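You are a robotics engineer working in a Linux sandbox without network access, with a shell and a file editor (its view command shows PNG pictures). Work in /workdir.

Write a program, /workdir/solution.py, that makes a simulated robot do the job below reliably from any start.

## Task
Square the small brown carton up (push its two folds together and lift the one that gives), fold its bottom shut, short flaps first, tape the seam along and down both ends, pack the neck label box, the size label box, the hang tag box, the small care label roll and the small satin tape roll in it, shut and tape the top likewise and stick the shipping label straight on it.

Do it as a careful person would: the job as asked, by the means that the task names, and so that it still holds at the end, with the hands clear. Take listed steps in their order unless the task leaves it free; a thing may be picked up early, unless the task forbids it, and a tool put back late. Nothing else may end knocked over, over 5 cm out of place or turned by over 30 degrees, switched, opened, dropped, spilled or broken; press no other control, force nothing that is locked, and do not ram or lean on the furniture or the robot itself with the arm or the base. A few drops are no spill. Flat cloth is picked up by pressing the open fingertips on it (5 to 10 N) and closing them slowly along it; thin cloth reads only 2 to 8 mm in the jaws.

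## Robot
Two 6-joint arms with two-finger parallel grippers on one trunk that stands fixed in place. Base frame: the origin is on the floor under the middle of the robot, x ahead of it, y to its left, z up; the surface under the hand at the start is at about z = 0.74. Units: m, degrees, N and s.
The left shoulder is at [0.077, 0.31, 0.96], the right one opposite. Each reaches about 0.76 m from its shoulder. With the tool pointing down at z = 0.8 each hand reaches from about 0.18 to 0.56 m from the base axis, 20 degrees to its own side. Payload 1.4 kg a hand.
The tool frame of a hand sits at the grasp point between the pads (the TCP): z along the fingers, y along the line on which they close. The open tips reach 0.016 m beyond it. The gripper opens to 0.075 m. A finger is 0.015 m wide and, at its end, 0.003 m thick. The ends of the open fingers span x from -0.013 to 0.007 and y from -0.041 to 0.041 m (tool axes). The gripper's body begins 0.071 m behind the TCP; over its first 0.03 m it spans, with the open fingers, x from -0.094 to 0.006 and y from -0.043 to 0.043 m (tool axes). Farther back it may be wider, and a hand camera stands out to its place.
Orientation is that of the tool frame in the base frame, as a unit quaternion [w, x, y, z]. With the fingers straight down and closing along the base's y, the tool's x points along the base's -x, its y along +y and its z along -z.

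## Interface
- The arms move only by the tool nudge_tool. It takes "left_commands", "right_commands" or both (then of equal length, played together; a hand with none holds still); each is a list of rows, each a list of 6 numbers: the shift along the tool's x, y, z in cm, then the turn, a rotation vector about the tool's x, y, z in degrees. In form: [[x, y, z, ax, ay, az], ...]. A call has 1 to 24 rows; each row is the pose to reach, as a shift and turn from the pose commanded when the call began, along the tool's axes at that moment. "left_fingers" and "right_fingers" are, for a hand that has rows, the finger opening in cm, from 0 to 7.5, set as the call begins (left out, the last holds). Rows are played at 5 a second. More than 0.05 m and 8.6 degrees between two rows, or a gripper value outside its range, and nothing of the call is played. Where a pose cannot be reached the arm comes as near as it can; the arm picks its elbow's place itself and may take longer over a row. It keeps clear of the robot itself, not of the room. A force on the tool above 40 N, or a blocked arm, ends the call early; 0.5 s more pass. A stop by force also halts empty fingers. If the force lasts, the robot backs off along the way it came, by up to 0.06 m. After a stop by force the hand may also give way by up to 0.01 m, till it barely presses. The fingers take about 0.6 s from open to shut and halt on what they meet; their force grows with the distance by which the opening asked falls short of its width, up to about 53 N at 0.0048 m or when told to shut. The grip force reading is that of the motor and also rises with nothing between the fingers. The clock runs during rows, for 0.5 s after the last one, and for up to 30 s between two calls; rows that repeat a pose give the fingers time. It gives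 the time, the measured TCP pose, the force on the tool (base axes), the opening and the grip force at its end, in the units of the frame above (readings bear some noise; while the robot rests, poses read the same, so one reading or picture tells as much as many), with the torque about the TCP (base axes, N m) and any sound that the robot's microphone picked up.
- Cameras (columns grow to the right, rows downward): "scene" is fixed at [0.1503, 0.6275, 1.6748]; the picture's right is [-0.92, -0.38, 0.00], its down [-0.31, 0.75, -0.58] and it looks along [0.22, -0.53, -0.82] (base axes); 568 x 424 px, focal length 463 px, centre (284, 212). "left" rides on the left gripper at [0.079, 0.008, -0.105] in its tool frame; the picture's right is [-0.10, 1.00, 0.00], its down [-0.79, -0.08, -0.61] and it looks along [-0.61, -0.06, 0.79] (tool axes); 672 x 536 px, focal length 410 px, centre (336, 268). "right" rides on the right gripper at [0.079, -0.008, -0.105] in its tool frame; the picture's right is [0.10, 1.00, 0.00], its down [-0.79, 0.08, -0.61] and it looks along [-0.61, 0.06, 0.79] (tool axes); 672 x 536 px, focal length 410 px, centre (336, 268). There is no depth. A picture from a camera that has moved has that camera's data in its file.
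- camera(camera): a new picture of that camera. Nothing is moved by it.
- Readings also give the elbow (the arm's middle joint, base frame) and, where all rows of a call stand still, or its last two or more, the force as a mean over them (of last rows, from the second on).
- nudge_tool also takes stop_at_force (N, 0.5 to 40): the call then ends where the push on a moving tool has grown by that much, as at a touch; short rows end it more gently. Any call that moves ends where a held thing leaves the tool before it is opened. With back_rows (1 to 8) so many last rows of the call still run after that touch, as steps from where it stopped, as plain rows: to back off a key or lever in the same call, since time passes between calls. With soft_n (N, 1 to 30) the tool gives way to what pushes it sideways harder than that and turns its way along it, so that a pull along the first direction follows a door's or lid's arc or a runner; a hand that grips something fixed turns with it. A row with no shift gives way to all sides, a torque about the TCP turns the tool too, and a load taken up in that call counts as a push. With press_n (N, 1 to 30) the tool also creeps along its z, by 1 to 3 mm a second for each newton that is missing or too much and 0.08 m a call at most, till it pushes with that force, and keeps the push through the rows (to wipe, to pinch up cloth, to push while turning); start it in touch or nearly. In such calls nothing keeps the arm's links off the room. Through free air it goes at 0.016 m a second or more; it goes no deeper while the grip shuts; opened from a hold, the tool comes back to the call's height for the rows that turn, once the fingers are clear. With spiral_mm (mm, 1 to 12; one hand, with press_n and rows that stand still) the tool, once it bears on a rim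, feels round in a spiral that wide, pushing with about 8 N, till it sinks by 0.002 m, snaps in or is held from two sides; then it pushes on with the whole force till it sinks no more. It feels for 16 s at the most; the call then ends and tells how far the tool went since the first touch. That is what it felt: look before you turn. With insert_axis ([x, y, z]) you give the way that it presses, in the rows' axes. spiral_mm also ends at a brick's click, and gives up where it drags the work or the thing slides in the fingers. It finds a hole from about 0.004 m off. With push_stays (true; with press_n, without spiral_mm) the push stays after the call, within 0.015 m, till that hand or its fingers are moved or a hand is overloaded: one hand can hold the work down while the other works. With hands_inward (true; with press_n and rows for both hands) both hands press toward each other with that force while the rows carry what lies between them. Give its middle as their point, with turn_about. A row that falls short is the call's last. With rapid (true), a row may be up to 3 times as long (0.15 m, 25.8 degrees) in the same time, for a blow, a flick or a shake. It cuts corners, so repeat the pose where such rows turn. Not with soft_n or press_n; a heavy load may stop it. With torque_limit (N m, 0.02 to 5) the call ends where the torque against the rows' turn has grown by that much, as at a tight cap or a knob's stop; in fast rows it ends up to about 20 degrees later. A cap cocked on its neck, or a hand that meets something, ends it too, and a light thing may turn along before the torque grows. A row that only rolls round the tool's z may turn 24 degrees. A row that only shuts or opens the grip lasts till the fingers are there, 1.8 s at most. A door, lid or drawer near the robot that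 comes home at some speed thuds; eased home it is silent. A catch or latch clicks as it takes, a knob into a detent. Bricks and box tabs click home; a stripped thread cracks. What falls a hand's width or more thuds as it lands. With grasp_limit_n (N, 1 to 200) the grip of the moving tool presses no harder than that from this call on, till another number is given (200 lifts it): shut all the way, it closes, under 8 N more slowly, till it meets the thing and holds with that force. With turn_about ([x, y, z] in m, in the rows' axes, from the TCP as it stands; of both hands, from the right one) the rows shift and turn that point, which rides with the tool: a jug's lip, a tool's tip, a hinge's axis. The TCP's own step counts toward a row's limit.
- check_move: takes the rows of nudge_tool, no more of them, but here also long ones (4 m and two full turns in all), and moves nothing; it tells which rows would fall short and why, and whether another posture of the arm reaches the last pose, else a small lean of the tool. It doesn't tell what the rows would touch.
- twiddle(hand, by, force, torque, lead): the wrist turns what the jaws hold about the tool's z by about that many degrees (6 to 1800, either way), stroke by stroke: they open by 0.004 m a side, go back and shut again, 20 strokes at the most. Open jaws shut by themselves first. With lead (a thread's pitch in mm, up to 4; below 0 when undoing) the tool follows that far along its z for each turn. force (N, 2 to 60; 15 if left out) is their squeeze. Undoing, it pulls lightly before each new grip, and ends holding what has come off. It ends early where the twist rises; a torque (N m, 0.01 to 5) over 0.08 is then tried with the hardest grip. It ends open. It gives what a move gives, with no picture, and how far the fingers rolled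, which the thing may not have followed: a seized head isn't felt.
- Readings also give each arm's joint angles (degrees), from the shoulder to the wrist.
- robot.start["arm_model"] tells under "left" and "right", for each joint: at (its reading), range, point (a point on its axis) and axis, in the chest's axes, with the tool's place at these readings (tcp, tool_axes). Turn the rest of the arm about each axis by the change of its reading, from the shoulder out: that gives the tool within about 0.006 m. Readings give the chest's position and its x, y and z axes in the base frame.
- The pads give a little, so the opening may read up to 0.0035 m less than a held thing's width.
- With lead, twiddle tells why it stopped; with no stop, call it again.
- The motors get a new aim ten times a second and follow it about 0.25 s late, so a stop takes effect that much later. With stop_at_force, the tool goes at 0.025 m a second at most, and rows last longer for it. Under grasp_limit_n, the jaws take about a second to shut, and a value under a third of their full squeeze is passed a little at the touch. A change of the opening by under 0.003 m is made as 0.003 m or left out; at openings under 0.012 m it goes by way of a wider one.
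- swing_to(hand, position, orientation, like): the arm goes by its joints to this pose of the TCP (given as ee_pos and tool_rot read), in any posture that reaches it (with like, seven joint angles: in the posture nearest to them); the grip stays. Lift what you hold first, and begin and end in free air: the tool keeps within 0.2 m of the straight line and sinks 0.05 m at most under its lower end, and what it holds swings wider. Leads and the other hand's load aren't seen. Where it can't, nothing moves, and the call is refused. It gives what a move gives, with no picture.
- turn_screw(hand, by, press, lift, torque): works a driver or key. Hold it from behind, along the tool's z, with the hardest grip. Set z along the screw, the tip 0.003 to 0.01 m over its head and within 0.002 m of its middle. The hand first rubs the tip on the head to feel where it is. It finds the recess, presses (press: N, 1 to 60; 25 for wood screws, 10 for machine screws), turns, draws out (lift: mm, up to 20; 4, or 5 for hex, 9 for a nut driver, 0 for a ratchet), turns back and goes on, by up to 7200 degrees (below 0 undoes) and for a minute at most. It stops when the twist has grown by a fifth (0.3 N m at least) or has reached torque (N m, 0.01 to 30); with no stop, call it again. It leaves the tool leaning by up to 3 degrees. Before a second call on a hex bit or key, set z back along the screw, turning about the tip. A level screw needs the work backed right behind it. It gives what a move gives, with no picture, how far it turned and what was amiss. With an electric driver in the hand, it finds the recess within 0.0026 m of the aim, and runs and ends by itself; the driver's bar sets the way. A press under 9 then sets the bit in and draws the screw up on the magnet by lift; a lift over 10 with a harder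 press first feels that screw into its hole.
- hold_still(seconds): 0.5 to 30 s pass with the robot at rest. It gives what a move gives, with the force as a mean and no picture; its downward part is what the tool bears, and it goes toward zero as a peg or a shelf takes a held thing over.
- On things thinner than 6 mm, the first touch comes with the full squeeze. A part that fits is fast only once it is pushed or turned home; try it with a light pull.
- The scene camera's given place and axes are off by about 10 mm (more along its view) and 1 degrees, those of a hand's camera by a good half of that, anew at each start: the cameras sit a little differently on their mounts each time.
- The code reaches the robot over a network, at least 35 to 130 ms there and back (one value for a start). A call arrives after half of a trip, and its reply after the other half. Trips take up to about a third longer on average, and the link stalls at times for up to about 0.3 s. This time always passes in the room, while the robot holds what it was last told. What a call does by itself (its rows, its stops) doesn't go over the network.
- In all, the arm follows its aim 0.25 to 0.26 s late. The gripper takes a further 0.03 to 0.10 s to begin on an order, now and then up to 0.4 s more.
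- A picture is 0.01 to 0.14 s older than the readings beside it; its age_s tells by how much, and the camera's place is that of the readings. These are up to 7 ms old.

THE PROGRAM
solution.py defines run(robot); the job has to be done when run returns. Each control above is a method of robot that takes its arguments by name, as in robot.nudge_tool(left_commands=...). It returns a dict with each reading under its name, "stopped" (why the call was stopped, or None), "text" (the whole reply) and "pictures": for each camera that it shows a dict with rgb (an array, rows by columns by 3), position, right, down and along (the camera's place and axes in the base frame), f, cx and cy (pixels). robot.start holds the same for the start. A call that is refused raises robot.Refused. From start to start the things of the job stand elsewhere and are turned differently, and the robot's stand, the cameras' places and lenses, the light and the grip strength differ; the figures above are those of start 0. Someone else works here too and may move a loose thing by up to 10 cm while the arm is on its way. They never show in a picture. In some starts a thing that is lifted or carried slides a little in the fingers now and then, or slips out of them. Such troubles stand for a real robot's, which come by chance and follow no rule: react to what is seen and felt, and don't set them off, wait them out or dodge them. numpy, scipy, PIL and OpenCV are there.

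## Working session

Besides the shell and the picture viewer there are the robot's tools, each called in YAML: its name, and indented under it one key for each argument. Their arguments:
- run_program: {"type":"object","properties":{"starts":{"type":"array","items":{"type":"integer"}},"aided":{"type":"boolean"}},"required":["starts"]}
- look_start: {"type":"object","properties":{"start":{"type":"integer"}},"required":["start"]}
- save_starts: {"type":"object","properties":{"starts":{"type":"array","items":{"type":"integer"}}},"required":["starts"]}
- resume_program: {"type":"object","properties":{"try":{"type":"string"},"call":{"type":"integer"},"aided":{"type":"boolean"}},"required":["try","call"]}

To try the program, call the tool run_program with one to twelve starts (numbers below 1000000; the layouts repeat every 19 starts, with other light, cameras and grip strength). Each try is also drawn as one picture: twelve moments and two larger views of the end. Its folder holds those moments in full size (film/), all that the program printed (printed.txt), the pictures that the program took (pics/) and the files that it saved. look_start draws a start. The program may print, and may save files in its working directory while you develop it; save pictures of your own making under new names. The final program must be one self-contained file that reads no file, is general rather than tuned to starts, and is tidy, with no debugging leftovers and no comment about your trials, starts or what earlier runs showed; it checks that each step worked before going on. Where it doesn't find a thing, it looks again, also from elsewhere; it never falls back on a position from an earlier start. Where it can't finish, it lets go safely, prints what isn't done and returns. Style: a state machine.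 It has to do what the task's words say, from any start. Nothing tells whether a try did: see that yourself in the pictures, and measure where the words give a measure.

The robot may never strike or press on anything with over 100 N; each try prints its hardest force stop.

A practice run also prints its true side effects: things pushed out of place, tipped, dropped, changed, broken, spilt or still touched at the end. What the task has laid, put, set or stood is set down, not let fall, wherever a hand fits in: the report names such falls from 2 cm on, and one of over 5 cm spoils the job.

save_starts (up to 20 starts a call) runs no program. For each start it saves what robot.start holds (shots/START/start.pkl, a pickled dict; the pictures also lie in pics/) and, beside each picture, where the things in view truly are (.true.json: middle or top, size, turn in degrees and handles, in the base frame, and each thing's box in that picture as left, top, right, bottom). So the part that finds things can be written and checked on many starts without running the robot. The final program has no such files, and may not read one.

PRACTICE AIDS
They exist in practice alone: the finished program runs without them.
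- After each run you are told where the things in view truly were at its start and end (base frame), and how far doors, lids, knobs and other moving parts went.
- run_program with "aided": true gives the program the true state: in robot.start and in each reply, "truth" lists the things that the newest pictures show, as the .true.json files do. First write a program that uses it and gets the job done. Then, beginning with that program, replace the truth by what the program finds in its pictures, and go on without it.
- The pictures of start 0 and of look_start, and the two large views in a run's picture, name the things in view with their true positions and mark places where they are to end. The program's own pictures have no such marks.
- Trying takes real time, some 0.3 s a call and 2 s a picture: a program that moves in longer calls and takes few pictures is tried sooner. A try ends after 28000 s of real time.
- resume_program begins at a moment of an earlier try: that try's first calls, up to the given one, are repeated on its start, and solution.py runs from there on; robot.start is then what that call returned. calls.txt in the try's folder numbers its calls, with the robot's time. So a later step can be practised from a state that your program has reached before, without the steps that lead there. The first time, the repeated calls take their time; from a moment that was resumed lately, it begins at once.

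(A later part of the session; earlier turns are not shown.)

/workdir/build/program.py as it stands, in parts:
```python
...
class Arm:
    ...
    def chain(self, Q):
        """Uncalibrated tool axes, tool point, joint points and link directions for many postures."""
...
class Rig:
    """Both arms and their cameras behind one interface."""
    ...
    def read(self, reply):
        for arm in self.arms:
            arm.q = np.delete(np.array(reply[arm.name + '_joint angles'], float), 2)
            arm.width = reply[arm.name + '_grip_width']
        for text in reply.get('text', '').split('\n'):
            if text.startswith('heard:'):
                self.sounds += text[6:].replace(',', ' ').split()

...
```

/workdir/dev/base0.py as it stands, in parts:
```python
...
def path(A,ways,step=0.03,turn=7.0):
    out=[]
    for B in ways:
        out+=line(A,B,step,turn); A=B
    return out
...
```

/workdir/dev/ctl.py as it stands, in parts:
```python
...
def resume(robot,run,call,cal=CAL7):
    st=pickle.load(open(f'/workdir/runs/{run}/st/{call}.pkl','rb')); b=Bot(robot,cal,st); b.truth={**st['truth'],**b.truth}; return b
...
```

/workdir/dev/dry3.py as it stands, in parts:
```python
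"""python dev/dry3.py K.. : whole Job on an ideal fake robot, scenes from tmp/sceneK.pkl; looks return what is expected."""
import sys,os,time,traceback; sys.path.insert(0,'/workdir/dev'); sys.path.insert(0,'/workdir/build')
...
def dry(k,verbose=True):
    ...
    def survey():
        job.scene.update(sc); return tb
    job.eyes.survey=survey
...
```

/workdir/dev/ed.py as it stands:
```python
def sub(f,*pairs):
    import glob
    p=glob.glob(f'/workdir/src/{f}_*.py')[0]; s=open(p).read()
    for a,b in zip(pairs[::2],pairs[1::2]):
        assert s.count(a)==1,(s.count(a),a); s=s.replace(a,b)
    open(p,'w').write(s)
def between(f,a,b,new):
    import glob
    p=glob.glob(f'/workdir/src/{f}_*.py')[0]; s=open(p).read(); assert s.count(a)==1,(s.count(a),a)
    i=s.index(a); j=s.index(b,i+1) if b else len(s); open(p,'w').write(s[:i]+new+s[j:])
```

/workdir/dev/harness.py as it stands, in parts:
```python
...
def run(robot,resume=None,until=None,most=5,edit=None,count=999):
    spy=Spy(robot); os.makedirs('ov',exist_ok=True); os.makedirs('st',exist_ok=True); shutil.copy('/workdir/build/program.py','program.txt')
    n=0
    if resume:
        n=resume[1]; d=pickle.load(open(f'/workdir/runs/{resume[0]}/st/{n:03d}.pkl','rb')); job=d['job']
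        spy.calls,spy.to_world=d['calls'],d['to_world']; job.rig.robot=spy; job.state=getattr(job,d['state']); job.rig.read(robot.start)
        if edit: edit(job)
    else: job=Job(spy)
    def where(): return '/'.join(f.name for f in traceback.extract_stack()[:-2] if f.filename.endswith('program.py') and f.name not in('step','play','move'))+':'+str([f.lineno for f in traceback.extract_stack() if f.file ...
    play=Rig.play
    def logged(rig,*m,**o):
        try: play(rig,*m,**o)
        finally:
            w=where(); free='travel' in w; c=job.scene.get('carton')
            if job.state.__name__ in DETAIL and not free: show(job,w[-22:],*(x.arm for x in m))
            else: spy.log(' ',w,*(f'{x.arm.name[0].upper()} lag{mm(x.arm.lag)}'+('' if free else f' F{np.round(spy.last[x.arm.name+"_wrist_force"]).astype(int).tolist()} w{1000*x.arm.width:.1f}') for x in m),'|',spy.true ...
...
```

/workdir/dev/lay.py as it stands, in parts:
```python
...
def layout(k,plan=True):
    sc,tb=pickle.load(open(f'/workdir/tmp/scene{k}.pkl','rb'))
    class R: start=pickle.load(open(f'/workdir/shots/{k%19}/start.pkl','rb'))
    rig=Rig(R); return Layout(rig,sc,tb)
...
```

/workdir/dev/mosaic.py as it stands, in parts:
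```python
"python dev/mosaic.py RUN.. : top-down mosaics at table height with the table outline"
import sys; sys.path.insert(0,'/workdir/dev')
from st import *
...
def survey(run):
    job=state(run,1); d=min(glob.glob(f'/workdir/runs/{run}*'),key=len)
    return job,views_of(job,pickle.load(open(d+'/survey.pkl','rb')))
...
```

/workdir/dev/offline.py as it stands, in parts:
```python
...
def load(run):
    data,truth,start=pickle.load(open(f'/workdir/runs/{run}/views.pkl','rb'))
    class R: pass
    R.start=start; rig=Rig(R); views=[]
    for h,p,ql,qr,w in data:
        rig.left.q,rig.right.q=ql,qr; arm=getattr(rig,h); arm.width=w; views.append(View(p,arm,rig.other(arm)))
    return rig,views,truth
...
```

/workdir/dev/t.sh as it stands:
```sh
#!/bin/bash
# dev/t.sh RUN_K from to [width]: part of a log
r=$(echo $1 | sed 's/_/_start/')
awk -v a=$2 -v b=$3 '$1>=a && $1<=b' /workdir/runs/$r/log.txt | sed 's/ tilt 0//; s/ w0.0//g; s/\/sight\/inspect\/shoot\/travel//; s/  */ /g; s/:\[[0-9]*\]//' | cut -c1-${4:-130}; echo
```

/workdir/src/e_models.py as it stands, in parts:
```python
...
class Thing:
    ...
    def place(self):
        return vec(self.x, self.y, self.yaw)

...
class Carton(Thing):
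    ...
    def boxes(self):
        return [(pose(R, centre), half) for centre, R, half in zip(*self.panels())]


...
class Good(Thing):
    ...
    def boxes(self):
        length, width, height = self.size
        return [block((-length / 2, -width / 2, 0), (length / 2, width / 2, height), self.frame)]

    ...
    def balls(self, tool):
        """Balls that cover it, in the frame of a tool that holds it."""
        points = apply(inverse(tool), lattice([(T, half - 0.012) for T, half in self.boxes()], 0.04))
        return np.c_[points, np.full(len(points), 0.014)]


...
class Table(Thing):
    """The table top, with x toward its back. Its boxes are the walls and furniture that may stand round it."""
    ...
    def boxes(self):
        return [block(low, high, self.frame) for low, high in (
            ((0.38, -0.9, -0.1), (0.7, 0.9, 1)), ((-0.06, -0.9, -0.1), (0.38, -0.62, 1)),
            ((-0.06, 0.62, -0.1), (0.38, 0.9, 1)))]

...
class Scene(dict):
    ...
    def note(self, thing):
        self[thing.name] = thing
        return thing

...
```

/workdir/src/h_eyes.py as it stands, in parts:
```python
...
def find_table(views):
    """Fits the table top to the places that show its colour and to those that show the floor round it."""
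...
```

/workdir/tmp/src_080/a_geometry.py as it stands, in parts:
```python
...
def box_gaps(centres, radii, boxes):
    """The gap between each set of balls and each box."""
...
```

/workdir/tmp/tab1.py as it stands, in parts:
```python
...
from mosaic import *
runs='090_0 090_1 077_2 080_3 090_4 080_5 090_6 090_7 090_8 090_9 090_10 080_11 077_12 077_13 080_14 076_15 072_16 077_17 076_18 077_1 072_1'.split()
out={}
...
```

```bash
cd /workdir; sed -i '/from scipy.ndimage import map_coordinates/d' src/a_geometry.py; python dev/build.py; python - <<'E'
s=open('dev/harness.py').read()
s=s.replace("        if edit: edit(job)\n","        if n and 'table' not in job.scene: job.rig.table=job.layout.table=job.scene.note(Table(*pickle.load(open('/workdir/tmp/tables.pkl','rb'))[int(resume[0].split('start')[1])%19]))\n        if edit: edit(job)\n")
open('dev/harness.py','w').write(s)
s=open('dev/dry3.py').read()
s=s.replace("job.scene.update(sc); return tb","job.scene.update(sc); job.scene.note(P.Table(*pickle.load(open('/workdir/tmp/tables.pkl','rb'))[k]))")
open('dev/dry3.py','w').write(s)
E
cat > tmp/tab3.py <<'E'
import sys; sys.path.insert(0,'/workdir/dev')
from mosaic import *
import time
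runs='090_0 090_1 077_2 080_3 090_4 080_5 090_6 090_7 090_8 090_9 090_10 080_11 077_12 077_13 080_14 076_15 072_16 077_17 076_18'.split()
out={}
for r in runs:
    job,views=survey(r.replace('_','_start')); t0=time.process_time(); t=find_table(views); out[int(r[4:])]=tuple(t.place)
    # least gap of survey postures to the walls
    g=min(box_gaps(*v.arm.balls(v.q),t.boxes()).min() for v in views)
    print(r,t.place.round(2),round(time.process_time()-t0,1),'survey gap',round(g,2))
pickle.dump(out,open('tmp/tables.pkl','wb'))
E
python tmp/tab3.py; (python dev/dry3.py 0 1 2 3 4 5 6 7 8 9 -q > tmp/d1.txt 2>&1 & python dev/dry3.py 10 11 12 13 14 15 16 17 18 -q > tmp/d2.txt 2>&1; wait); cat tmp/d1.txt tmp/d2.txt | cut -c1-230
```

```text
2791 lines; longest 119
090_0 [ 0.62 -0.18  0.  ] 0.5 survey gap 0.25
090_1 [  0.32  -0.36 -45.  ] 0.5 survey gap 0.21
077_2 [ 0.62 -0.03  0.  ] 0.6 survey gap 0.21
080_3 [ 0.57 -0.08  0.  ] 0.6 survey gap 0.21
090_4 [ 0.5   0.01 -1.5 ] 0.6 survey gap 0.15
080_5 [ 0.63 -0.2  -1.5 ] 0.5 survey gap 0.2
090_6 [ 0.5   0.01 -1.5 ] 0.5 survey gap 0.25
090_7 [ 0.57 -0.08  1.5 ] 0.5 survey gap 0.15
090_8 [ 0.68 -0.13  0.  ] 0.5 survey gap 0.23
090_9 [0.56 0.02 0.  ] 0.5 survey gap 0.19
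090_10 [ 0.53 -0.08  0.  ] 0.5 survey gap 0.21
080_11 [ 0.52 -0.18  0.  ] 0.5 survey gap 0.11
077_12 [ 0.52 -0.03  0.  ] 0.5 survey gap 0.18
077_13 [ 0.63 -0.03  0.  ] 0.5 survey gap 0.21
080_14 [ 0.63 -0.03  0.  ] 0.6 survey gap 0.25
076_15 [0.57 0.03 0.  ] 0.5 survey gap 0.13
072_16 [ 0.63 -0.08  0.  ] 0.5 survey gap 0.21
077_17 [ 0.53 -0.13  0.  ] 0.5 survey gap 0.12
076_18 [ 0.48 -0.03  0.  ] 0.5 survey gap 0.21
0 blank [ 0.42  0.01 -3.  ] bottom [ 0.41  0.   43.  ] spit [0.39 0.01 0.  ] top [ 0.43 -0.02 43.  ] gun [  0.551  -0.57  -13.878] -> [ 0.5   -0.55  46.396]
0 time 809 calls 357 pics 80 done 6
1 blank [ 0.42  0.01 -3.  ] bottom [ 0.41  0.   43.  ] spit [0.39 0.01 0.  ] top [ 0.43 -0.02 43.  ] gun [ -0.012  -0.623 -58.089] -> [ -0.025  -0.625 -28.657]
there is no better place for the satin tape roll yet
1 time 887 calls 386 pics 86 done 6
2 blank [ 0.42  0.01 -3.  ] bottom [ 0.41  0.   43.  ] spit [0.39 0.01 0.  ] top [ 0.43 -0.02 43.  ] gun [ 0.467 -0.445 10.35 ] -> [ 0.475 -0.475 53.135]
2 time 768 calls 332 pics 74 done 6
3 blank [ 0.42  0.01 -3.  ] bottom [ 0.41  0.   43.  ] spit [0.39 0.01 0.  ] top [ 0.43 -0.02 43.  ] gun [ 0.431 -0.48   0.108] -> [ 0.375 -0.525 40.462]
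3 time 792 calls 342 pics 76 done 6
4 blank [  0.44   0.09 -11.  ] bottom [ 0.41  0.   43.  ] spit [0.39 0.01 0.  ] top [ 0.43  0.   43.  ] gun [ 0.339 -0.4   -8.125] -> [ 0.325 -0.475 42.56 ]
4 time 769 calls 331 pics 74 done 6
5 blank [ 0.42  0.01 -3.  ] bottom [ 0.41  0.   43.  ] spit [0.41 0.01 0.  ] top [ 0.43 -0.02 43.  ] gun [  0.483  -0.609 -12.786] -> [ 0.45  -0.625 36.194]
5 time 813 calls 352 pics 78 done 6
6 blank [  0.42   0.13 -11.  ] bottom [ 0.41  0.   43.  ] spit [0.35 0.01 0.  ] top [ 0.43  0.   43.  ] gun [ 0.331 -0.423 -7.496] -> [ 0.325 -0.475 42.56 ]
6 time 777 calls 334 pics 76 done 6
7 blank [ 0.42  0.01 -3.  ] bottom [ 0.41  0.   43.  ] spit [0.39 0.01 0.  ] top [ 0.43 -0.02 43.  ] gun [ 0.429 -0.446  9.765] -> [ 0.425 -0.475 50.385]
7 time 785 calls 342 pics 76 done 6
8 blank [ 0.46  0.03 -3.  ] bottom [ 0.43 -0.02 43.  ] spit [0.45 0.01 0.  ] top [ 0.45 -0.02 43.  ] gun [ 0.58  -0.51   5.932] -> [ 0.525 -0.5   52.727]
8 time 815 calls 359 pics 80 done 6
9 blank [ 0.42  0.15 -3.  ] bottom [ 0.41  0.   43.  ] spit [0.39 0.01 0.  ] top [ 0.43 -0.02 43.  ] gun [ 0.398 -0.297  3.329] -> [ 0.375 -0.475 46.945]
9 time 778 calls 335 pics 74 done 6
10 blank [ 0.42  0.01 -3.  ] bottom [ 0.41  0.   43.  ] spit [0.39 0.01 0.  ] top [ 0.43 -0.02 43.  ] gun [ 0.356 -0.529 -0.128] -> [ 0.35  -0.525 38.193]
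10 time 796 calls 341 pics 76 done 6
11 blank [ 0.42  0.01 -3.  ] bottom [ 0.41  0.   43.  ] spit [0.39 0.01 0.  ] top [ 0.43 -0.02 43.  ] gun [  0.379  -0.491 -11.78 ] -> [ 0.35  -0.5   41.408]
11 time 810 calls 355 pics 78 done 6
12 blank [ 0.42  0.15 -3.  ] bottom [ 0.41  0.   43.  ] spit [0.37 0.01 0.  ] top [ 0.43 -0.02 43.  ] gun [ 0.448 -0.454  7.816] -> [ 0.4   -0.525 42.505]
12 time 780 calls 340 pics 76 done 6
13 blank [ 0.42  0.01 -3.  ] bottom [ 0.41  0.   43.  ] spit [0.41 0.01 0.  ] top [ 0.43 -0.02 43.  ] gun [ 0.586 -0.458 12.996] -> [ 0.525 -0.475 55.376]
13 time 769 calls 332 pics 74 done 6
14 blank [ 0.42  0.01 -3.  ] bottom [ 0.41  0.   43.  ] spit [0.41 0.01 0.  ] top [ 0.43 -0.02 43.  ] gun [ 0.561 -0.455 20.519] -> [ 0.525 -0.475 55.376]
14 time 792 calls 339 pics 76 done 6
15 blank [ 0.42  0.01 -3.  ] bottom [ 0.41  0.   43.  ] spit [0.39 0.01 0.  ] top [ 0.43 -0.02 43.  ] gun [  0.539  -0.412 -12.826] -> [ 0.425 -0.45  53.659]
15 time 768 calls 328 pics 74 done 6
16 blank [ 0.42  0.01 -3.  ] bottom [ 0.41  0.   43.  ] spit [0.41 0.01 0.  ] top [ 0.43 -0.02 43.  ] gun [ 0.545 -0.497 -8.666] -> [ 0.5   -0.5   51.556]
16 time 797 calls 342 pics 76 done 6
17 blank [ 0.42  0.07 -3.  ] bottom [ 0.41  0.   43.  ] spit [0.39 0.01 0.  ] top [ 0.43 -0.02 43.  ] gun [ 0.403 -0.58  15.421] -> [ 0.4   -0.575 37.033]
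17 time 806 calls 351 pics 78 done 6
18 blank [ 0.42  0.17 -3.  ] bottom [ 0.41  0.   43.  ] spit [0.35 0.01 0.  ] top [ 0.43 -0.02 43.  ] gun [ 0.428 -0.455 10.842] -> [ 0.425 -0.475 50.385]
18 time 807 calls 346 pics 76 done 6
```

```bash
cd /workdir; cat dev/dry2.py | head -40 | cut -c1-200; cat > tmp/gunway.py <<'E'
import sys; sys.path.insert(0,'/workdir/dev')
import dry3
from dry3 import *
ways0=P.Rig.ways
def ways(rig,order,goals,widths,boxes,care):
    t0=time.process_time(); r=ways0(rig,order,goals,widths,boxes,care)
    a=rig.right
    if a in goals and a.held is P.GUN_BALLS:
        if r is None: print('   none',care[0],round(time.process_time()-t0,1)); return r
        Q=np.array(r[a]); c,rad_=a.balls(Q,.02); p=a.chain(Q)[1]
        print('   rows',len(Q),'care',care[0],'t',round(time.process_time()-t0,1),'from',a.aim.round(0),'to',Q[-1].round(0),'span',np.ptp(Q,axis=0).round(0),'wall',P.box_gaps(c,rad_,rig.table.boxes()).min().round(3),'top',p[:,2].max().round(2))
    return r
P.Rig.ways=ways
for k in sys.argv[1:]: dry(int(k),False)
E
python tmp/gunway.py 6 9 0 1 | cut -c1-220
```

```text
"""python dev/dry2.py FILE K : runs FILE on an ideal fake robot with the layout of start K (blank pictures unless rendered)."""
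import sys,os,runpy,pickle,glob,json; sys.path.insert(0,'/workdir/build')
from program import *
def things(k):
    seen={}
    for f in glob.glob(f'/workdir/shots/{k}/pics/*.true.json'):
        d=json.load(open(f))
        for t in (d if isinstance(d,list) else d.get('things',d)): seen[t['name']]=t
    return seen
class Fake:
    class Refused(Exception): pass
    def __init__(s,k):
        st=pickle.load(open(f'/workdir/shots/{k}/start.pkl','rb')); s.t=0; s.truth=things(k); s.rig=None; s.arm={h:Arm(h) for h in ('left','right')}; s.calls=0
        s.T={h:a.nominal(np.delete(np.array(st[h+'_joint angles']),2)) for h,a in s.arm.items()}; s.w=dict(left=.075,right=.075)
        s.lens={h:inverse(s.T[h])@camera_pose(st['pictures'][h]) for h in s.T}; s.start={**s.reply(),'pictures':st['pictures']}
    def reply(s):
        r=dict(time_s=round(s.t,1),stopped=None,text='',truth=list(s.truth.values())); s.calls+=1
        for h,a in s.arm.items(): r.update({h+'_joint angles':np.insert(a.postures(s.T[h])[0][0],2,0),h+'_grip_width':s.w[h]})
        return r
    def nudge_tool(s,**k):
        for h in s.T:
            if h+'_commands' in k: x=k[h+'_commands'][-1]; s.T[h]=s.T[h]@pose(turned(x[3:]),np.array(x[:3])/100); n=len(k[h+'_commands'])
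            if h+'_fingers' in k: s.w[h]=k[h+'_fingers']/100
        s.t+=n*.2+.6; return s.reply()
    def swing_to(s,hand,position,orientation): s.T[hand]=pose(Rotation.from_quat(np.roll(orientation,-1)).as_matrix(),position); s.t+=1; return s.reply()
    def hold_still(s,seconds): s.t+=seconds; return s.reply()
    def camera(s,camera):
        T=s.T[camera]@s.lens[camera]; im=np.full((536,672,3),(120,140,165),'u1'); c=s.truth['small brown carton']
        im[silhouette([project(T,410.2,x) for x in Carton(*c['centre'][:2],c['yaw']+90).solids()])>0]=(150,120,85)
        return dict(truth=list(s.truth.values()),pictures={camera:dict(rgb=im,right=T[:3,0],down=T[:3,1],along=T[:3,2],position=T[:3,3],f=410.2)})
if __name__=='__main__':
    f=os.path.abspath(sys.argv[1]); os.makedirs('/workdir/tmp/dry',exist_ok=True); os.chdir('/workdir/tmp/dry')
    R=Fake(int(sys.argv[2])); runpy.run_path(f)['run'](R); print('dry ok, t=',R.t,R.calls)
6 blank [  0.42   0.13 -11.  ] bottom [ 0.41  0.   43.  ] spit [0.35 0.01 0.  ] top [ 0.43  0.   43.  ] gun [ 0.331 -0.423 -7.496] -> [ 0.325 -0.475 42.56 ]
   rows 24 care 0.025 t 0.4 from [-48.  23. 117.  40.  90.  89.] to [  3.  13. 109. -32.  50.  10.] span [49.  9.  9. 69. 38. 76.] wall 0.026 top 1.1
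   rows 42 care 0.025 t 1.5 from [ 87.  32. 113. -55. 134. -59.] to [-48.  23. 117.  40.  90.  89.] span [138.  38.  22.  99.  44. 143.] wall 0.028 top 1.19
   rows 24 care 0.025 t 0.3 from [-48.  23. 117.  40.  90.  89.] to [  3.  24. 113. -47.  50.  10.] span [49.  5.  6. 82. 38. 76.] wall 0.025 top 1.02
   rows 45 care 0.025 t 0.9 from [ 85.  44. 114. -68. 132. -59.] to [-48.  23. 117.  40.  90.  89.] span [133.  31.  21. 107.  40. 146.] wall 0.026 top 1.06
6 time 777 calls 334 pics 76 done 6
9 blank [ 0.42  0.15 -3.  ] bottom [ 0.41  0.   43.  ] spit [0.39 0.01 0.  ] top [ 0.43 -0.02 43.  ] gun [ 0.398 -0.297  3.329] -> [ 0.375 -0.475 46.945]
   rows 24 care 0.025 t 0.0 from [-42.  31. 105.  44.  90.  91.] to [  3.  13. 109. -32.  50.  10.] span [43. 17.  4. 73. 38. 77.] wall 0.036 top 1.1
   rows 43 care 0.025 t 1.1 from [ 87.  32. 113. -55. 134. -59.] to [-42.  31. 105.  44.  90.  91.] span [128.   8.  22.  97.  42. 144.] wall 0.044 top 1.18
   rows 24 care 0.025 t 0.3 from [-42.  31. 105.  44.  90.  91.] to [  0.  23. 113. -47.  47.  10.] span [41.  7.  8. 87. 41. 77.] wall 0.029 top 1.02
   rows 37 care 0.025 t 0.9 from [ 85.  42. 120. -72. 132. -59.] to [-42.  31. 105.  44.  90.  91.] span [127.  23.  27. 113.  36. 148.] wall 0.057 top 1.07
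9 time 778 calls 335 pics 74 done 6
0 blank [ 0.42  0.01 -3.  ] bottom [ 0.41  0.   43.  ] spit [0.39 0.01 0.  ] top [ 0.43 -0.02 43.  ] gun [  0.551  -0.57  -13.878] -> [ 0.5   -0.55  46.396]
   rows 24 care 0.025 t 0.0 from [-39.  65.  42.  73.  90.  95.] to [  3.  13. 109. -32.  50.  10.] span [ 40.  50.  64. 100.  38.  81.] wall 0.118 top 1.1
   rows 38 care 0.025 t 1.3 from [ 87.  32. 113. -55. 134. -59.] to [-39.  65.  42.  73.  90.  95.] span [124.  38.  66. 122.  44. 147.] wall 0.106 top 1.1
   rows 24 care 0.025 t 0.0 from [-39.  65.  42.  73.  90.  95.] to [  0.  23. 113. -47.  47.  10.] span [ 38.  40.  68. 114.  41.  81.] wall 0.117 top 1.02
   rows 41 care 0.025 t 1.2 from [ 85.  42. 120. -72. 132. -59.] to [-39.  65.  42.  73.  90.  95.] span [121.  46.  77. 143.  39. 147.] wall 0.106 top 1.14
0 time 809 calls 357 pics 80 done 6
1 blank [ 0.42  0.01 -3.  ] bottom [ 0.41  0.   43.  ] spit [0.39 0.01 0.  ] top [ 0.43 -0.02 43.  ] gun [ -0.012  -0.623 -58.089] -> [ -0.025  -0.625 -28.657]
there is no better place for the satin tape roll yet
   rows 33 care 0.025 t 0.7 from [-119.   26.  112.   42.   90.   90.] to [  3.  13. 109. -32.  50.  10.] span [120.  19.  14.  83.  35.  84.] wall 0.042 top 1.1
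   none 0.025 4.8
   rows 61 care 0.015 t 3.5 from [ 87.  32. 113. -55. 134. -59.] to [-119.   26.  112.   42.   90.   90.] span [203.  30.  19.  94.  41. 142.] wall 0.046 top 1.28
   rows 32 care 0.025 t 0.7 from [-119.   26.  112.   42.   90.   90.] to [  0.  23. 113. -47.  47.  10.] span [115.  19.  15.  90.  38.  79.] wall 0.049 top 1.07
   none 0.025 4.0
   rows 55 care 0.015 t 3.0 from [ 85.  42. 120. -72. 132. -59.] to [-119.   26.  112.   42.   90.   90.] span [201.  40.  30. 109.  48. 142.] wall 0.053 top 1.24
1 time 887 calls 386 pics 86 done 6
```

```bash
cd /workdir; python - <<'E'
import sys; sys.path.insert(0,'dev')
from ed import *
sub('e',"(0.38, -0.62, 1)),\n            ((-0.06, 0.62, -0.1)","(0.38, -0.61, 1)),\n            ((-0.06, 0.61, -0.1)")
E
grep -n "PRINT\|STATE" runs/090_start7/log.txt | tail -32 | cut -c1-150; sed -n 130,307p src/i_handling.py
```

```text
368:367   728 STATE 43 fold_near_flap
378:377   750 STATE 44 start_tape
386:385   760 PRINT start_tape: a move was stopped (stopped in row 1 (right hand): the force on the tool passed its limit at 40 N (the readings are fr
391:389   765 STATE 45 review_flaps
394:392   769 STATE 46 start_tape
409:408   798 PRINT start_tape: the tape gun has snagged
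418:417   815 STATE 47 review_flaps
428:428   834 STATE 48 start_tape
450:450   875 PRINT the tape has not caught
458:457   889 STATE 49 start_tape
480:479   926 PRINT the tape has not caught
488:486   940 STATE 50 start_tape
507:505   972 PRINT the tape has not caught
515:512   986 STATE 51 start_tape
525:524  1003 PRINT the tape gun has slid in the fingers
528:527  1006 PRINT start_tape: a move was stopped (stopped in row 1 (right hand): the held thing left the tool; the commanded pose is now the measure
533:531  1011 STATE 52 review_flaps
543:542  1031 STATE 53 start_tape
580:585  1093 PRINT start_tape: the tape gun was not found
584:588  1097 STATE 54 review_flaps
591:591  1099 STATE 55 fold_far_flap
601:601  1121 STATE 56 fold_near_flap
611:611  1141 STATE 57 start_tape
646:645  1189 PRINT start_tape: the tape gun was not found
650:648  1193 STATE 58 review_flaps
656:651  1197 STATE 59 fold_far_flap
666:661  1218 STATE 60 fold_near_flap
676:671  1240 STATE 61 start_tape
711:703  1287 PRINT start_tape: the tape gun was not found
715:706  1291 STATE 62 return_gun
746:745  1343 PRINT return_gun: the tape gun was not found
749:747  1346 STATE 63 return_gun
RIGHT_FOLD = Fold('right', -0.01, (26,) * 6, (24, 22, 18.5, 17, 14.5, 12.5), (2.5, 6.5, 4.8, 4, 3.5, 3.5), -0.12)
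LEFT_FOLD = Fold('left', -0.023, (30, 30, 30, 30, 34, 37), (18, 15, 9.5, 7, 3, 3), (2.5, 6.5, 4.8, 4, 6, 6), 0, 0.015)
BRIDGE = Fold('left', -0.017, (31,) * 6, (6,) * 6, (3.5,) * 6, 0, 0.015)
FAR_FOLD = Fold('far', 0.084, (13, 13, 10, 5, -3, -5), (47, 48, 55, 60, 61, 60), (3, 9.5, 6.8, 6, 6.2, 7))
NEAR_FOLD = Fold('near', 0.055, (21, 21, 21, 22, 31, 35.5), (25, 25, 21, 18, 12, 12), (3, 10, 6.8, 6.6, 7.4, 8.4))


def pin_pose(carton):
    """The right fingertips on the far flap, to keep it shut while the near one is folded."""
    return tip_at(down(carton.yaw, 38, 30), carton.at(0.035, -0.085, LID))


def cage_pose(arm, carton, out=0.0, up=0.0):
    """The half open fingers about a corner of the shut carton; the two hands take opposite corners."""
    pitch, inset = (22, 0.013) if arm.side > 0 else (31, 0.011)
    corner = vec(-WIDTH / 2 - CARD, LENGTH / 2 + CARD, 0) + unit(EX - EY) * (inset - out)
    point = carton.at(*corner * arm.side + EZ * (LID - 0.019 + up))
    return tip_at(rot(rot_z(arm.bearing(point)) @ -EY, pitch) @ down(carton.yaw - 45), point)


SPIT_GRIP, SPIT_CLEAR, SPIT_DOWN, SPIT_ROLL = 0.105, 0.15, 0.074, 165


def spit_pose(arm, carton, height, roll, out=0.0):
    """The shut fingertips on an end wall, by which the hands roll the carton over as on a spit."""
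    z = -arm.side * EY * cos(15) + (EX * sin(55) - EZ * cos(55)) * sin(15)
    R = rot_z(carton.yaw) @ axes(z, rot(EY, roll - 60) @ -EZ)
    return tip_at(R, carton.over(0, arm.side * (LENGTH / 2 + CARD + out), height))


# ------------------------------------------------------------------- how they take the gun, goods and label

HOVER = 0.045
TURNING_GRIP = pose(rot(EY, -12) @ np.diag([-1.0, 1, -1]), (-0.085, -0.019, -0.003))
TAPING_GRIP = pose(np.diag([1.0, -1, -1]), (-0.037, -0.019, -0.005))
ROLLER = vec(0.1415, -0.0505, 0)
GUN_LOAD, GUN_SAG, HANDLE = (0.45, vec(0.062, -0.01, 0)), vec(0.002, 0.002, 0.007), 0.022
GUN_BALLS = np.array([(*apply(inverse(TAPING_GRIP), ball[:3]), ball[3]) for ball in (
    *((0.038 + 0.03 * cos(a), 0.008 + 0.03 * sin(a), 0, 0.03) for a in range(0, 360, 60)),
    *((*ROLLER[:2], z, 0.014) for z in (-0.015, 0.015)), (0.12, -0.03, 0, 0.028),
    *((x, -0.019, 0, 0.02) for x in (-0.14, -0.11, -0.08, -0.05)))])

# The roller's way: its place along the seam and over the top, the gun's lean, and the push along and up.
TAPE_START = np.array([(-0.16, 0, -10, 0, 0), (-0.14, -0.041, -10, 0, 0), (-0.1255, -0.041, -10, 1, 0)])
TAPE_CATCH = np.array([(-0.1255, -0.041, -10, 5, 0), (-0.1255, -0.03, -10, 5, 0)])
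TAPE_RISE = np.array([TAPE_CATCH[-1], (-0.1255, -0.004, -8, 3.5, 0), (-0.1255, 0.016, -5, 0, 0),
                      (-0.11, 0.02, 0, 0, 0), (-0.108, 0.012, 0, 0, -5), (-0.03, 0.012, 5, 1, -5)])
TAPE_FALL = np.array([TAPE_RISE[-1], (0.025, 0.012, 20, 0, -5), (0.07, 0.012, 59, 0, -5), (0.1, 0.012, 59, 0, -5),
                      (0.112, 0.012, 59, 0, -3), (0.13, 0.004, 59, 0, 0), (0.13, -0.01, 59, 0, 0),
                      (0.1255, -0.01, 59, -4.8, -1), (0.1255, -0.05, 59, -4.8, -0.7)])
TAPE_CUT = np.array([TAPE_FALL[-1], (0.1255, -0.05, 59, 0, 0), (0.14, -0.05, 59, 0, 0)])


def taping_pose(carton, along, over, lean):
    R = np.column_stack([(0, -sin(lean), -cos(lean)), (0, -cos(lean), sin(lean)), -EX])
    return shifted(carton.frame @ pose(R, vec(0, along, LID + over) - R @ ROLLER) @ TAPING_GRIP, GUN_SAG)


def rolling(arm, carton, way, step):
    rows = [row for a, b in zip(way, way[1:]) for row in steps(a, b, vec(step, step, 5, 9, 9))]
    poses = [taping_pose(carton, *row[:3]) for row in rows]
    forces = [carton.toward((0, *row[3:])) for row in rows]
    lever = apply(inverse(TAPING_GRIP), ROLLER)
    return arm.along(poses, [np.r_[force, np.cross(T[:3, :3] @ lever, force)] for T, force in zip(poses, forces)])


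ANCHOR_PUSH = -16 * EZ


def anchor_poses(carton):
    """Ways for the left hand to pin the carton beside the seam while the gun rolls down the left end."""
    return [tip_at(down(carton.yaw + yaw, pitch) @ rot_z(roll), carton.at(0.06, 0.091, LID))
            for yaw in (-112, -120, -104, -127) for pitch in (57, 64, 50) for roll in (-30, -15, -45, 0)]


@dataclass(frozen=True)
class Grasp:
    """A hand about a good, across its width; the fingers point along its x, that far beyond its middle.

    A hand that comes askew turns the good into line as it shuts.
    """
    arm: Arm
    good: Good
    pitch: float
    offset: float = 0.0
    skew: float = 0.0

    @property
    def opening(self):
        return OPEN if self.skew else min(OPEN, self.good.size[1] + 0.022)

    def aligned(self, good):
        x, y, _ = good.over(self.offset, 0, 0) - rot_z(good.yaw + self.skew) @ EX * self.offset
        return good.placed((x, y, good.yaw + self.skew))

    def pose(self, good):
        point = good.at(self.offset + 0.007 * math.tan(rad(max(self.pitch, 0))), 0, good.size[2] - 0.016)
        return tip_at(down(good.yaw, self.pitch), point)

    def reach(self, good=None):
        T = self.pose(good or self.aligned(self.good))
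        return Reach(self.arm, [T, raised(T, 0.03)], self.opening, gap=0.006)


@dataclass(frozen=True)
class Berth:
    """A good's place on the carton's middle line: how far right of its middle and how far above its floor."""
    along: float
    layer: float
    pitch: float
    offset: float

    def holding(self, good, carton):
        x, y, z = carton.over(0, -self.along, 2 * CARD + 0.0005 + self.layer)
        return replace(good, x=x, y=y, yaw=carton.yaw - 90, base=z)


BERTHS = {'neck label box': Berth(0.058, 0, 46, 0.018), 'size label box': Berth(0.069, 0.034, 46, 0.007),
          'hang tag box': Berth(-0.044, 0, -3, 0.031), 'care label roll': Berth(-0.004, 0.036, 3, 0),
          'satin tape roll': Berth(-0.066, 0.036, -7, 0)}


def threaded(arm, start, width, held, carton):
    """Poses from inside the carton up past its standing flaps, each as clear of them as reach allows."""
    changes = np.array(list(itertools.product(np.linspace(-1, 1, 5), (-1, 0, 1), np.linspace(-1, 1, 5), (-1, 0, 1))))
    ahead, aside, boxes, poses = carton.toward(EY), carton.toward(EX), carton.boxes()[:8], [start]
    shifts = changes[:, :2] @ (0.01 * ahead, 0.004 * aside) + EZ * 0.018
    turns = turned(changes[:, 2:] @ (5 * aside, 2 * ahead))
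    while poses[-1][2, 3] < TABLE + 0.235:
        R, p = turns @ poses[-1][:3, :3], poses[-1][:3, 3] + shifts
        Q, room = arm.solve(R, p)
        gaps = box_gaps(*arm.balls(Q, width, held), boxes).min(1)
        merit = (np.minimum(gaps, 0.016) / 0.003 + np.minimum(room, 12) / 2
                 + np.minimum(arm.solve(R, p + EZ * 0.04)[1], 12) / 8 - 0.1 * (changes ** 2).sum(1))
        poses.append(pose(R[np.argmax(merit)], p[np.argmax(merit)]))
    return poses


LABEL_FREE, LABEL_ACROSS = 0.082, 0.038


@dataclass(frozen=True)
class LabelHold:
    """The right hand pinching the label's end, turned by slant in its plane, with the camera to one side.

    The label slopes down from the fingers, by one angle as it is peeled off and by another as it is laid.
    """
    slant: float
    side: int
    peel: float
    lay: float

    def pose(self, yaw, slope, point):
        return tip_at(rot_z(yaw) @ rot(EY, slope) @ rot_z(self.slant) @ axes(EX, EY * self.side), point)

    def peeling(self, label):
        """The way in to the overhanging end of the label, and the way off the feeder with it."""
        T = self.pose(label.yaw, self.peel, label.at(0.05 - LABEL_FREE, 0, 0))
        return [shifted(T, EZ * up - T[:3, 2] * back) for back, up in ((0.035, 0), (0, 0), (0.02, 0.02), (0.03, 0.07))]

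    def laying(self, carton):
        """The way down till the free end lies on the far flap, and the way out once the fingers are open."""
        point = carton.at(LABEL_ACROSS, 0.05 - LABEL_FREE * cos(self.lay), LID + LABEL_FREE * sin(self.lay))
        T, back = self.pose(carton.yaw + 90, self.lay, point), rot_z(carton.yaw + self.slant / 2) @ -EY
        return [shifted(T, EZ * up + back * out) for out, up in ((0, 0.04), (0, -0.008), (0.038, 0), (0.06, 0.04))]

    def balls(self):
        T = inverse(self.pose(0, 0, ZERO))
        return np.array([(*apply(T, vec(x, y, 0)), 0.015) for x in (0.025, 0.05, 0.075) for y in (-0.022, 0.022)])


def stuck_label(carton):
    x, y, z = carton.at(LABEL_ACROSS, 0, LID)
    return Label(x, y, carton.yaw + 90, z)


def dab_pose(carton, along, across=0.0):
    return tip_at(down(carton.yaw - 90, 40), carton.at(LABEL_ACROSS + across, along, LID))
```

```bash
cd /workdir; dev/t.sh 090_7 377 408 190; dev/t.sh 090_7 510 533 190; sed -n 1,3p runs/090_start7/calls.txt | cut -c1-300; grep -n "^38[2-4]" runs/090_start7/calls.txt | cut -c1-400
```

```text
377 750 fit q0.96 carton (435,-21) 47.1 upright w93 n87 f87 r90 l90 | err (3,1,-0) 1 tilt 90 l90 b90 f86 W88 r90 [ov49]
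377 750 STATE 44 start_tape
378 753 start_tape/look R lag(1,0,-1) | err (3,1,-0) 1 tilt 90 l90 b90 f86 W88 r90
379 753 fit q0.88 tape gun (418,-475) 49.2 | [ov50]
380 756 start_tape/approach/travel R lag(-4,0,-2) | err (3,1,-0) 1 tilt 90 l90 b90 f86 W88 r90
381 756 fit q0.82 tape gun (418,-474) 49.2 | err (3,4) z769 -1 [ov51]
382 757 start_tape/grip R lag(-6,3,-1) F[-1, -2, 3] w50.1 | err (3,1,-0) 1 tilt 90 l90 b90 f86 W88 r90
383 758 TEXT stopped in row 1 (right hand): the force on the tool passed its limit at 40 N (the readings are from after the stop); the commanded pose is now the measured one
385 760 start_tape/grip R lag(0,0,0) F[-1, 1, 0] w21.9 | err (3,1,-0) 1 tilt 90 l90 b85 f83 W88 r90
385 760 PRINT start_tape: a move was stopped (stopped in row 1 (right hand): the force on the tool passed its limit at 40 N (the readings are from after the stop); the commanded pose is now 
386 761 let_go L lag(2,-4,4) F[3, 0, 2] w15.0 R lag(-1,1,0) F[0, -1, 0] w36.9 | err (-0,3,-0) 1 tilt 90 l90 b84 f82 W88 r90
387 762 let_go/lift L lag(1,-1,-0) F[0, 0, -4] w15.0 | err (-0,3,-0) 1 tilt 90 b56 l89 f53 W88 r89
388 764 let_go/lift R lag(4,-2,-2) F[-1, 0, -4] w36.9 | err (-0,3,-0) 1 tilt 90 b55 l89 f53 W88 r89
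389 765 let_go/lift R lag(4,-2,0) F[-1, 1, -3] w36.9 | err (-0,3,-0) 1 tilt 90 b55 l89 f53 W88 r89
389 765 STATE 45 review_flaps
390 769 review_flaps/look L lag(-0,0,-6) R lag(-1,2,-2) | err (-0,3,-0) 1 tilt 90 f53 l89 W88 b53 r89
392 769 fit q0.75 carton (432,-18) 47.8 upright w92 n90 f81 r90 l90 | err (4,-1,-0) -0 tilt 90 f53 l89 W88 b53 r89 [ov52]
392 769 STATE 46 start_tape
393 772 start_tape/look R lag(-3,2,-0) | err (4,-1,-0) -0 tilt 90 f53 l89 W88 b53 r89
394 772 fit q0.88 tape gun (418,-472) 49.5 | err (2,6) z769 0 [ov53]
395 777 start_tape/approach/travel R lag(-1,-1,-3) L lag(1,2,4) | err (4,-1,-0) -0 tilt 90 W88 l89 r89
396 777 fit q0.79 tape gun (417,-471) 49.6 | err (4,4) z769 0 [ov54]
397 779 start_tape/grip R lag(-5,4,-1) F[-1, -1, 4] w49.8 | err (4,-1,-0) -0 tilt 90 W88 l89 r89
398 781 start_tape/grip R lag(0,0,0) F[1, 0, 5] w21.9 | err (4,-1,-0) -0 tilt 90 W88 l89
400 782 start_tape/take_up R lag(4,-1,-4) F[-1, 1, -8] w21.9 | err (4,-1,-0) -0 tilt 90 W88 l89 r89
402 789 start_tape/travel R lag(1,1,-5) | err (4,-1,-0) -0 tilt 90 r89 b53 f53 l89
403 792 start_tape/pin/travel L lag(-1,2,-4) | err (2,-2,-0) 1 tilt 90 l89 W88 f53 b53 r89
404 793 start_tape/pin L lag(6,-2,4) F[1, 2, 5] | err (-5,-4,-0) 4 tilt 90 l89 f54 W88 b53 r89
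405 794 start_tape/pin L lag(-42,22,-64) F[1, 0, 3] | err (-13,-6,-0) 7 tilt 90 W88 l89 f53 b53
406 794 gun_shift 0 pic 93
407 797 start_tape/<genexpr>/catch_tape/roll R lag(-13,17,-10) F[8, -2, -8] w21.9 | err (-47,11,-0) 6 tilt 90 W88 l89 f53 r89
408 798 start_tape/<genexpr>/catch_tape/roll R lag(-16,18,-20) F[0, -2, -10] w21.9 | err (-55,15,-0) 5 tilt 90 W88 l89 f53 b53
408 798 PRINT start_tape: the tape gun has snagged

510 982 start_tape/put_back/put/lift R lag(1,-3,-3) F[0, 0, -4] w45.9 | err (-21,-8,1) -14 tilt 90 W88 l89 f52 b52
511 986 start_tape/look R lag(-0,-2,-3) | err (-21,-8,1) -14 tilt 90 W88 l89 f52 b52
512 986 fit q0.77 carton (315,4) 7.7 upright w92 n90 f90 r90 l90 | err (6,-2,1) -0 tilt 90 W88 l89 f52 b52 [ov66]
512 986 STATE 51 start_tape
513 990 start_tape/look R lag(-5,-2,-2) | err (6,-2,1) -0 tilt 90 W88 l89 f52 b52
514 990 fit q0.89 tape gun (425,-458) 53.5 | [ov67]
515 992 start_tape/approach/travel R lag(-3,4,-3) | err (6,-3,1) -0 tilt 90 W88 l89 f52 b52
516 992 fit q0.79 tape gun (427,-457) 54.1 | err (2,3) z769 -0 [ov68]
517 994 start_tape/grip R lag(-6,4,-2) F[0, -1, 5] w49.8 | err (6,-3,1) -0 tilt 90 W88 l89 f52 b52
518 996 start_tape/grip R lag(-1,0,-1) F[-1, 0, 5] w21.9 | err (6,-3,1) -0 tilt 90 W88 l89 f52 b52
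520 998 start_tape/take_up R lag(2,0,-3) F[-1, -1, -8] w21.9 | err (6,-3,1) -0 tilt 90 W88 l89 f52 b52
521 1002 start_tape/travel R lag(5,-2,24) | err (4,-3,1) -1 tilt 90 W88 l89 f52 b52
524 1003 gun_shift 120 pic 118
524 1003 PRINT the tape gun has slid in the fingers
525 1005 TEXT stopped in row 1 (right hand): the held thing left the tool; the commanded pose is now the measured one
527 1006 start_tape/put_back/put/travel R lag(0,0,0) | err (4,-3,1) -1 tilt 90 W88 l89 f52 b52
527 1006 PRINT start_tape: a move was stopped (stopped in row 1 (right hand): the held thing left the tool; the commanded pose is now the measured one)
528 1007 let_go L lag(0,1,-0) F[-1, 0, 0] w15.0 R lag(0,0,0) F[1, 0, -1] w15.0 | err (-0,-8,1) -0 tilt 90 W88 l89 f52 b52
529 1009 let_go/lift L lag(2,1,-1) F[1, 0, -5] w15.0 | err (-1,-8,1) -0 tilt 90 W88 l89 f52 b52
530 1010 let_go/lift L lag(2,1,-2) F[0, 0, -5] w15.0 | err (-1,-8,1) -0 tilt 90 l89 W88 f52 b52
531 1011 let_go/lift R lag(-0,-1,2) F[0, 2, -5] w15.0 | err (-1,-8,1) -0 tilt 90 l89 W88 f52 b52
531 1011 STATE 52 review_flaps
532 1017 review_flaps/look L lag(1,-0,-1) R lag(0,0,-3) | err (-1,-8,1) -0 tilt 90 l89 W88 f52 b52 r89

1 0.8 s swing_to
2 1.6 s swing_to
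3 6.6 s nudge_tool
382:382 757.4 s nudge_tool
383:383 758.3 s nudge_tool
384:384 759.1 s swing_to
```

```bash
cd /workdir; sed -n 75,150p src/e_models.py; sed -n 46,150p src/g_fitting.py
```

```text
    name, colour, other_colours = 'carton', Colour.CARD | Colour.TAPE, Colour.DARK

    @property
    def across(self):
        return vec(sin(self.wall), -cos(self.wall), 0) * WIDTH

    def frame(self):
        if self.stance == 'lying':
            R = rot_z(self.yaw) @ np.column_stack([EZ, EY, -EX])
            return pose(R, vec(self.x, self.y, TABLE + CARD) + R @ self.across / 2)
        height = LID if self.stance == 'upright' else LONG_HINGE + FLAP
        return pose(rot_z(self.yaw), (self.x, self.y, TABLE + height))

    def shut(self):
        return replace(self, **dict.fromkeys(FLAPS, 90.0))

    def opened(self):
        return replace(self, **dict.fromkeys(FLAPS, 0.0))

    def turned_over(self):
        """It has much the same outline either way up: bottom shut and up, or top open and up."""
        if self.stance == 'inverted':
            return replace(self.opened(), stance='upright', wall=180 - self.wall)
        return replace(self.shut(), stance='inverted', wall=180 - self.wall)

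    def unknowns(self, spreads):
        return spreads if self.stance == 'lying' else {'wall': 2.5, **spreads}

    def panels(self):
        """Middles, axes and half sizes of the four walls, the four upper and the four lower flaps."""
        along = np.array([-EY, unit(self.across), EY, -unit(self.across)])
        out = np.cross(along, EZ)
        middle = np.array([-self.across, -EY * LENGTH, self.across, EY * LENGTH]) / 2
        half, hinge = vec(LENGTH, WIDTH, LENGTH, WIDTH) / 2, vec(LONG_HINGE, SHORT_HINGE, LONG_HINGE, SHORT_HINGE)
        ones = np.ones(4)
        parts = [(middle + out * CARD / 2, np.tile(EZ, (4, 1)), out, half, hinge)]
        lower = 90.0 * ones if self.stance == 'upright' else 0 * ones
        for up, angles in ((EZ, vec(self.near, self.right, self.far, self.left)), (-EZ, lower)):
            c, s = cos(angles)[:, None], sin(angles)[:, None]
            way, face = up * c - out * s, out * c + up * s
            parts.append((middle + out * CARD / 2 + np.outer(hinge, up) + way * FLAP / 2, way, face,
                          half - 0.00275, ones * FLAP / 2))
        centres, ways, faces, lengths, heights = (np.concatenate(column) for column in zip(*parts))
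        R = self.frame[:3, :3] @ np.stack([np.cross(ways, faces), ways, faces], 2)
        return apply(self.frame, centres), R, np.column_stack([lengths, heights, np.full(12, CARD / 2)])

    def solids(self):
        centres, R, halves = self.panels()
        return list(centres[:, None] + (SIGNS * halves[:, None]) @ R.transpose(0, 2, 1))

    def boxes(self):
        return [(pose(R, centre), half) for centre, R, half in zip(*self.panels())]


@dataclass(frozen=True)
class Good(Thing):
    """A box or a roll to be packed; base is the height of its underside."""
    name: str = ''
    size: tuple = ()
    colour: Colour = Colour.WHITE
    round: bool = False
    base: float = TABLE

    @property
    def frame(self):
        return pose(rot_z(self.yaw), (self.x, self.y, self.base))

    def boxes(self):
        length, width, height = self.size
        return [block((-length / 2, -width / 2, 0), (length / 2, width / 2, height), self.frame)]

    def solids(self):
        if self.round:
            return [apply(self.frame, cylinder(0, 0, self.size[0] / 2, 0, self.size[2]))]
        return super().solids()
    def edges(self, solids, camera, reach):
        """Samples of the model's outline that the picture could show, and the nearest edge to each."""
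        pixels = [project(camera, self.view.focal, solid) for solid in solids]
        flat, samples, first = np.vstack(pixels), [], 0
        for own in pixels:
            hull = cv2.convexHull(own.astype(np.float32), returnPoints=False).ravel() + first
            for i, j in zip(hull, np.roll(hull, -1)):
                count = int(min(math.dist(flat[i], flat[j]), 900) / 6 + 0.7)
                samples += [(i, j, (k + 0.5) / count) for k in range(count)]
            first += len(own)
        i, j, t = np.reshape(samples, (-1, 3)).T
        i, j, t = i.astype(int), j.astype(int), t[:, None]
        way = flat[j] - flat[i]
        at, normal = flat[i] + way * t, unit(way[:, ::-1] * (1, -1))
        outer = lookup(silhouette(pixels), at[:, None] + normal[:, None] * vec(2, 4)[:, None]).max(1) == 0
        offsets = np.arange(-reach - 4, reach + 5)
        profile = lookup(self.score, at[:, None] + normal[:, None] * offsets[:, None]).astype(int)
        windows = np.lib.stride_tricks.sliding_window_view(profile, 9, axis=1)
        step = windows @ (0, 1, 1, 1, 0, -1, -1, -1, -1)
        best = np.argmax(np.where(step >= 5, step - 0.2 * np.abs(offsets[4:-4]), -99), axis=1)
        found = outer & (step.max(1) >= 5)
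        testable = outer & (found | np.all(profile[:, reach:reach + 9:4] != 0, axis=1))
        near = at[found] + normal[found] * offsets[4:-4][best[found], None]
        return Edges(i[found], j[found], t[found], normal[found], self.sharpened(near, normal[found]), testable.sum())

    def sharpened(self, pixels, normals):
        """Moves each point along its normal to where the colour is halfway between inside and outside."""
        if not len(pixels):
            return pixels
        places = (pixels[:, None] + normals[:, None] * np.linspace(-3.5, 3.5, 15)[:, None]).astype(np.float32)
        colours = cv2.remap(self.view.rgb, places[..., 0], places[..., 1], cv2.INTER_LINEAR).astype(float)
        colours -= 0.8 * colours.mean(2, keepdims=True)
        inside, outside = colours[:, :3].mean(1, keepdims=True), colours[:, -3:].mean(1, keepdims=True)
        share = ((colours - outside) * (inside - outside)).sum(2) / (((inside - outside) ** 2).sum(2) + 1)
        return pixels + normals * (np.clip(share, 0, 1).sum(1, keepdims=True) / 2 - 3.75)


@dataclass
class Edges:
    """Edge points of a picture, each tied to a place between two corners of the model."""
    first: np.ndarray
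    second: np.ndarray
    share: np.ndarray
    normals: np.ndarray
    pixels: np.ndarray
    testable: int

    def misses(self, corner_pixels):
        a, b = corner_pixels[self.first], corner_pixels[self.second]
        return ((a + (b - a) * self.share - self.pixels) * self.normals).sum(1)


STAGES = ((18, 7.0), (9, 3.5), (5, 2.0), (3, 1.2))


def adjust(misses, x, scale):
    """Robust least squares for unknowns whose prior is zero with unit spread; also what the data tell of them."""
    for _ in range(3):
        r = misses(x)
        J = np.column_stack([(misses(x + 1e-3 * e) - r) / 1e-3 for e in np.eye(len(x))])
        weights = 1 / ((1 + (r / scale) ** 2) * scale) ** 2
        information = J.T @ (J * weights[:, None])
        x = x - np.linalg.solve(information + np.eye(len(x)), J.T @ (weights * r) + x)
    return x, information


def varied(thing, spreads, x):
    return replace(thing, **{key: getattr(thing, key) + spread * float(v)
                             for (key, spread), v in zip(spreads.items(), x)})


def search(thing, evidence, spreads):
    """The nearby state of a thing that covers most of its colour and least else, and that cover."""
    def cost(x):
        solids = varied(thing, spreads, x).marks()
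        return -sum(item.overlap(solids) for item in evidence) / size + 0.01 * x @ x

    size = 1 + sum(item.view.cover(thing.marks()).sum() for item in evidence) / 4
    count = len(spreads)
    simplex = np.vstack([np.zeros(count), np.eye(count)]) - 0.3
    result = minimize(cost, simplex[0], method='Nelder-Mead',
                      options={'initial_simplex': simplex, 'xatol': 0.04, 'fatol': 0.004, 'maxfev': 50 * count})
    return varied(thing, spreads, result.x), -result.fun * size


def refine(thing, evidence, spreads, start=None):
    """Fits a thing's outline to the edges; also the share of the outline that then lies on an edge."""
    def misses(x):
        points = varied(thing, spreads, x).points()
        slips = 1.5 * x[len(spreads):].reshape(-1, 2)
        return np.concatenate([found.misses(item.view.pixels(points) + slip)
                               for item, found, slip in zip(evidence, edges, slips)])

    x = np.r_[[(getattr(start or thing, key) - getattr(thing, key)) / spread for key, spread in spreads.items()],
              np.zeros(2 * len(evidence))]
    for reach, scale in STAGES:
        solids = varied(thing, spreads, x).marks()
        edges = [item.edges(solids, item.view.camera, reach + 2) for item in evidence]
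        x = adjust(misses, x, scale)[0]
    ranges = [math.dist(item.view.camera[:3, 3], thing.at(0, 0, 0)) for item in evidence]
    tolerance = np.repeat(np.maximum(2, 0.7 / np.array(ranges)), [len(found.first) for found in edges])
    matched = (np.abs(misses(x)) < tolerance).sum()
    return varied(thing, spreads, x), matched / (8 + sum(found.testable for found in edges))
```

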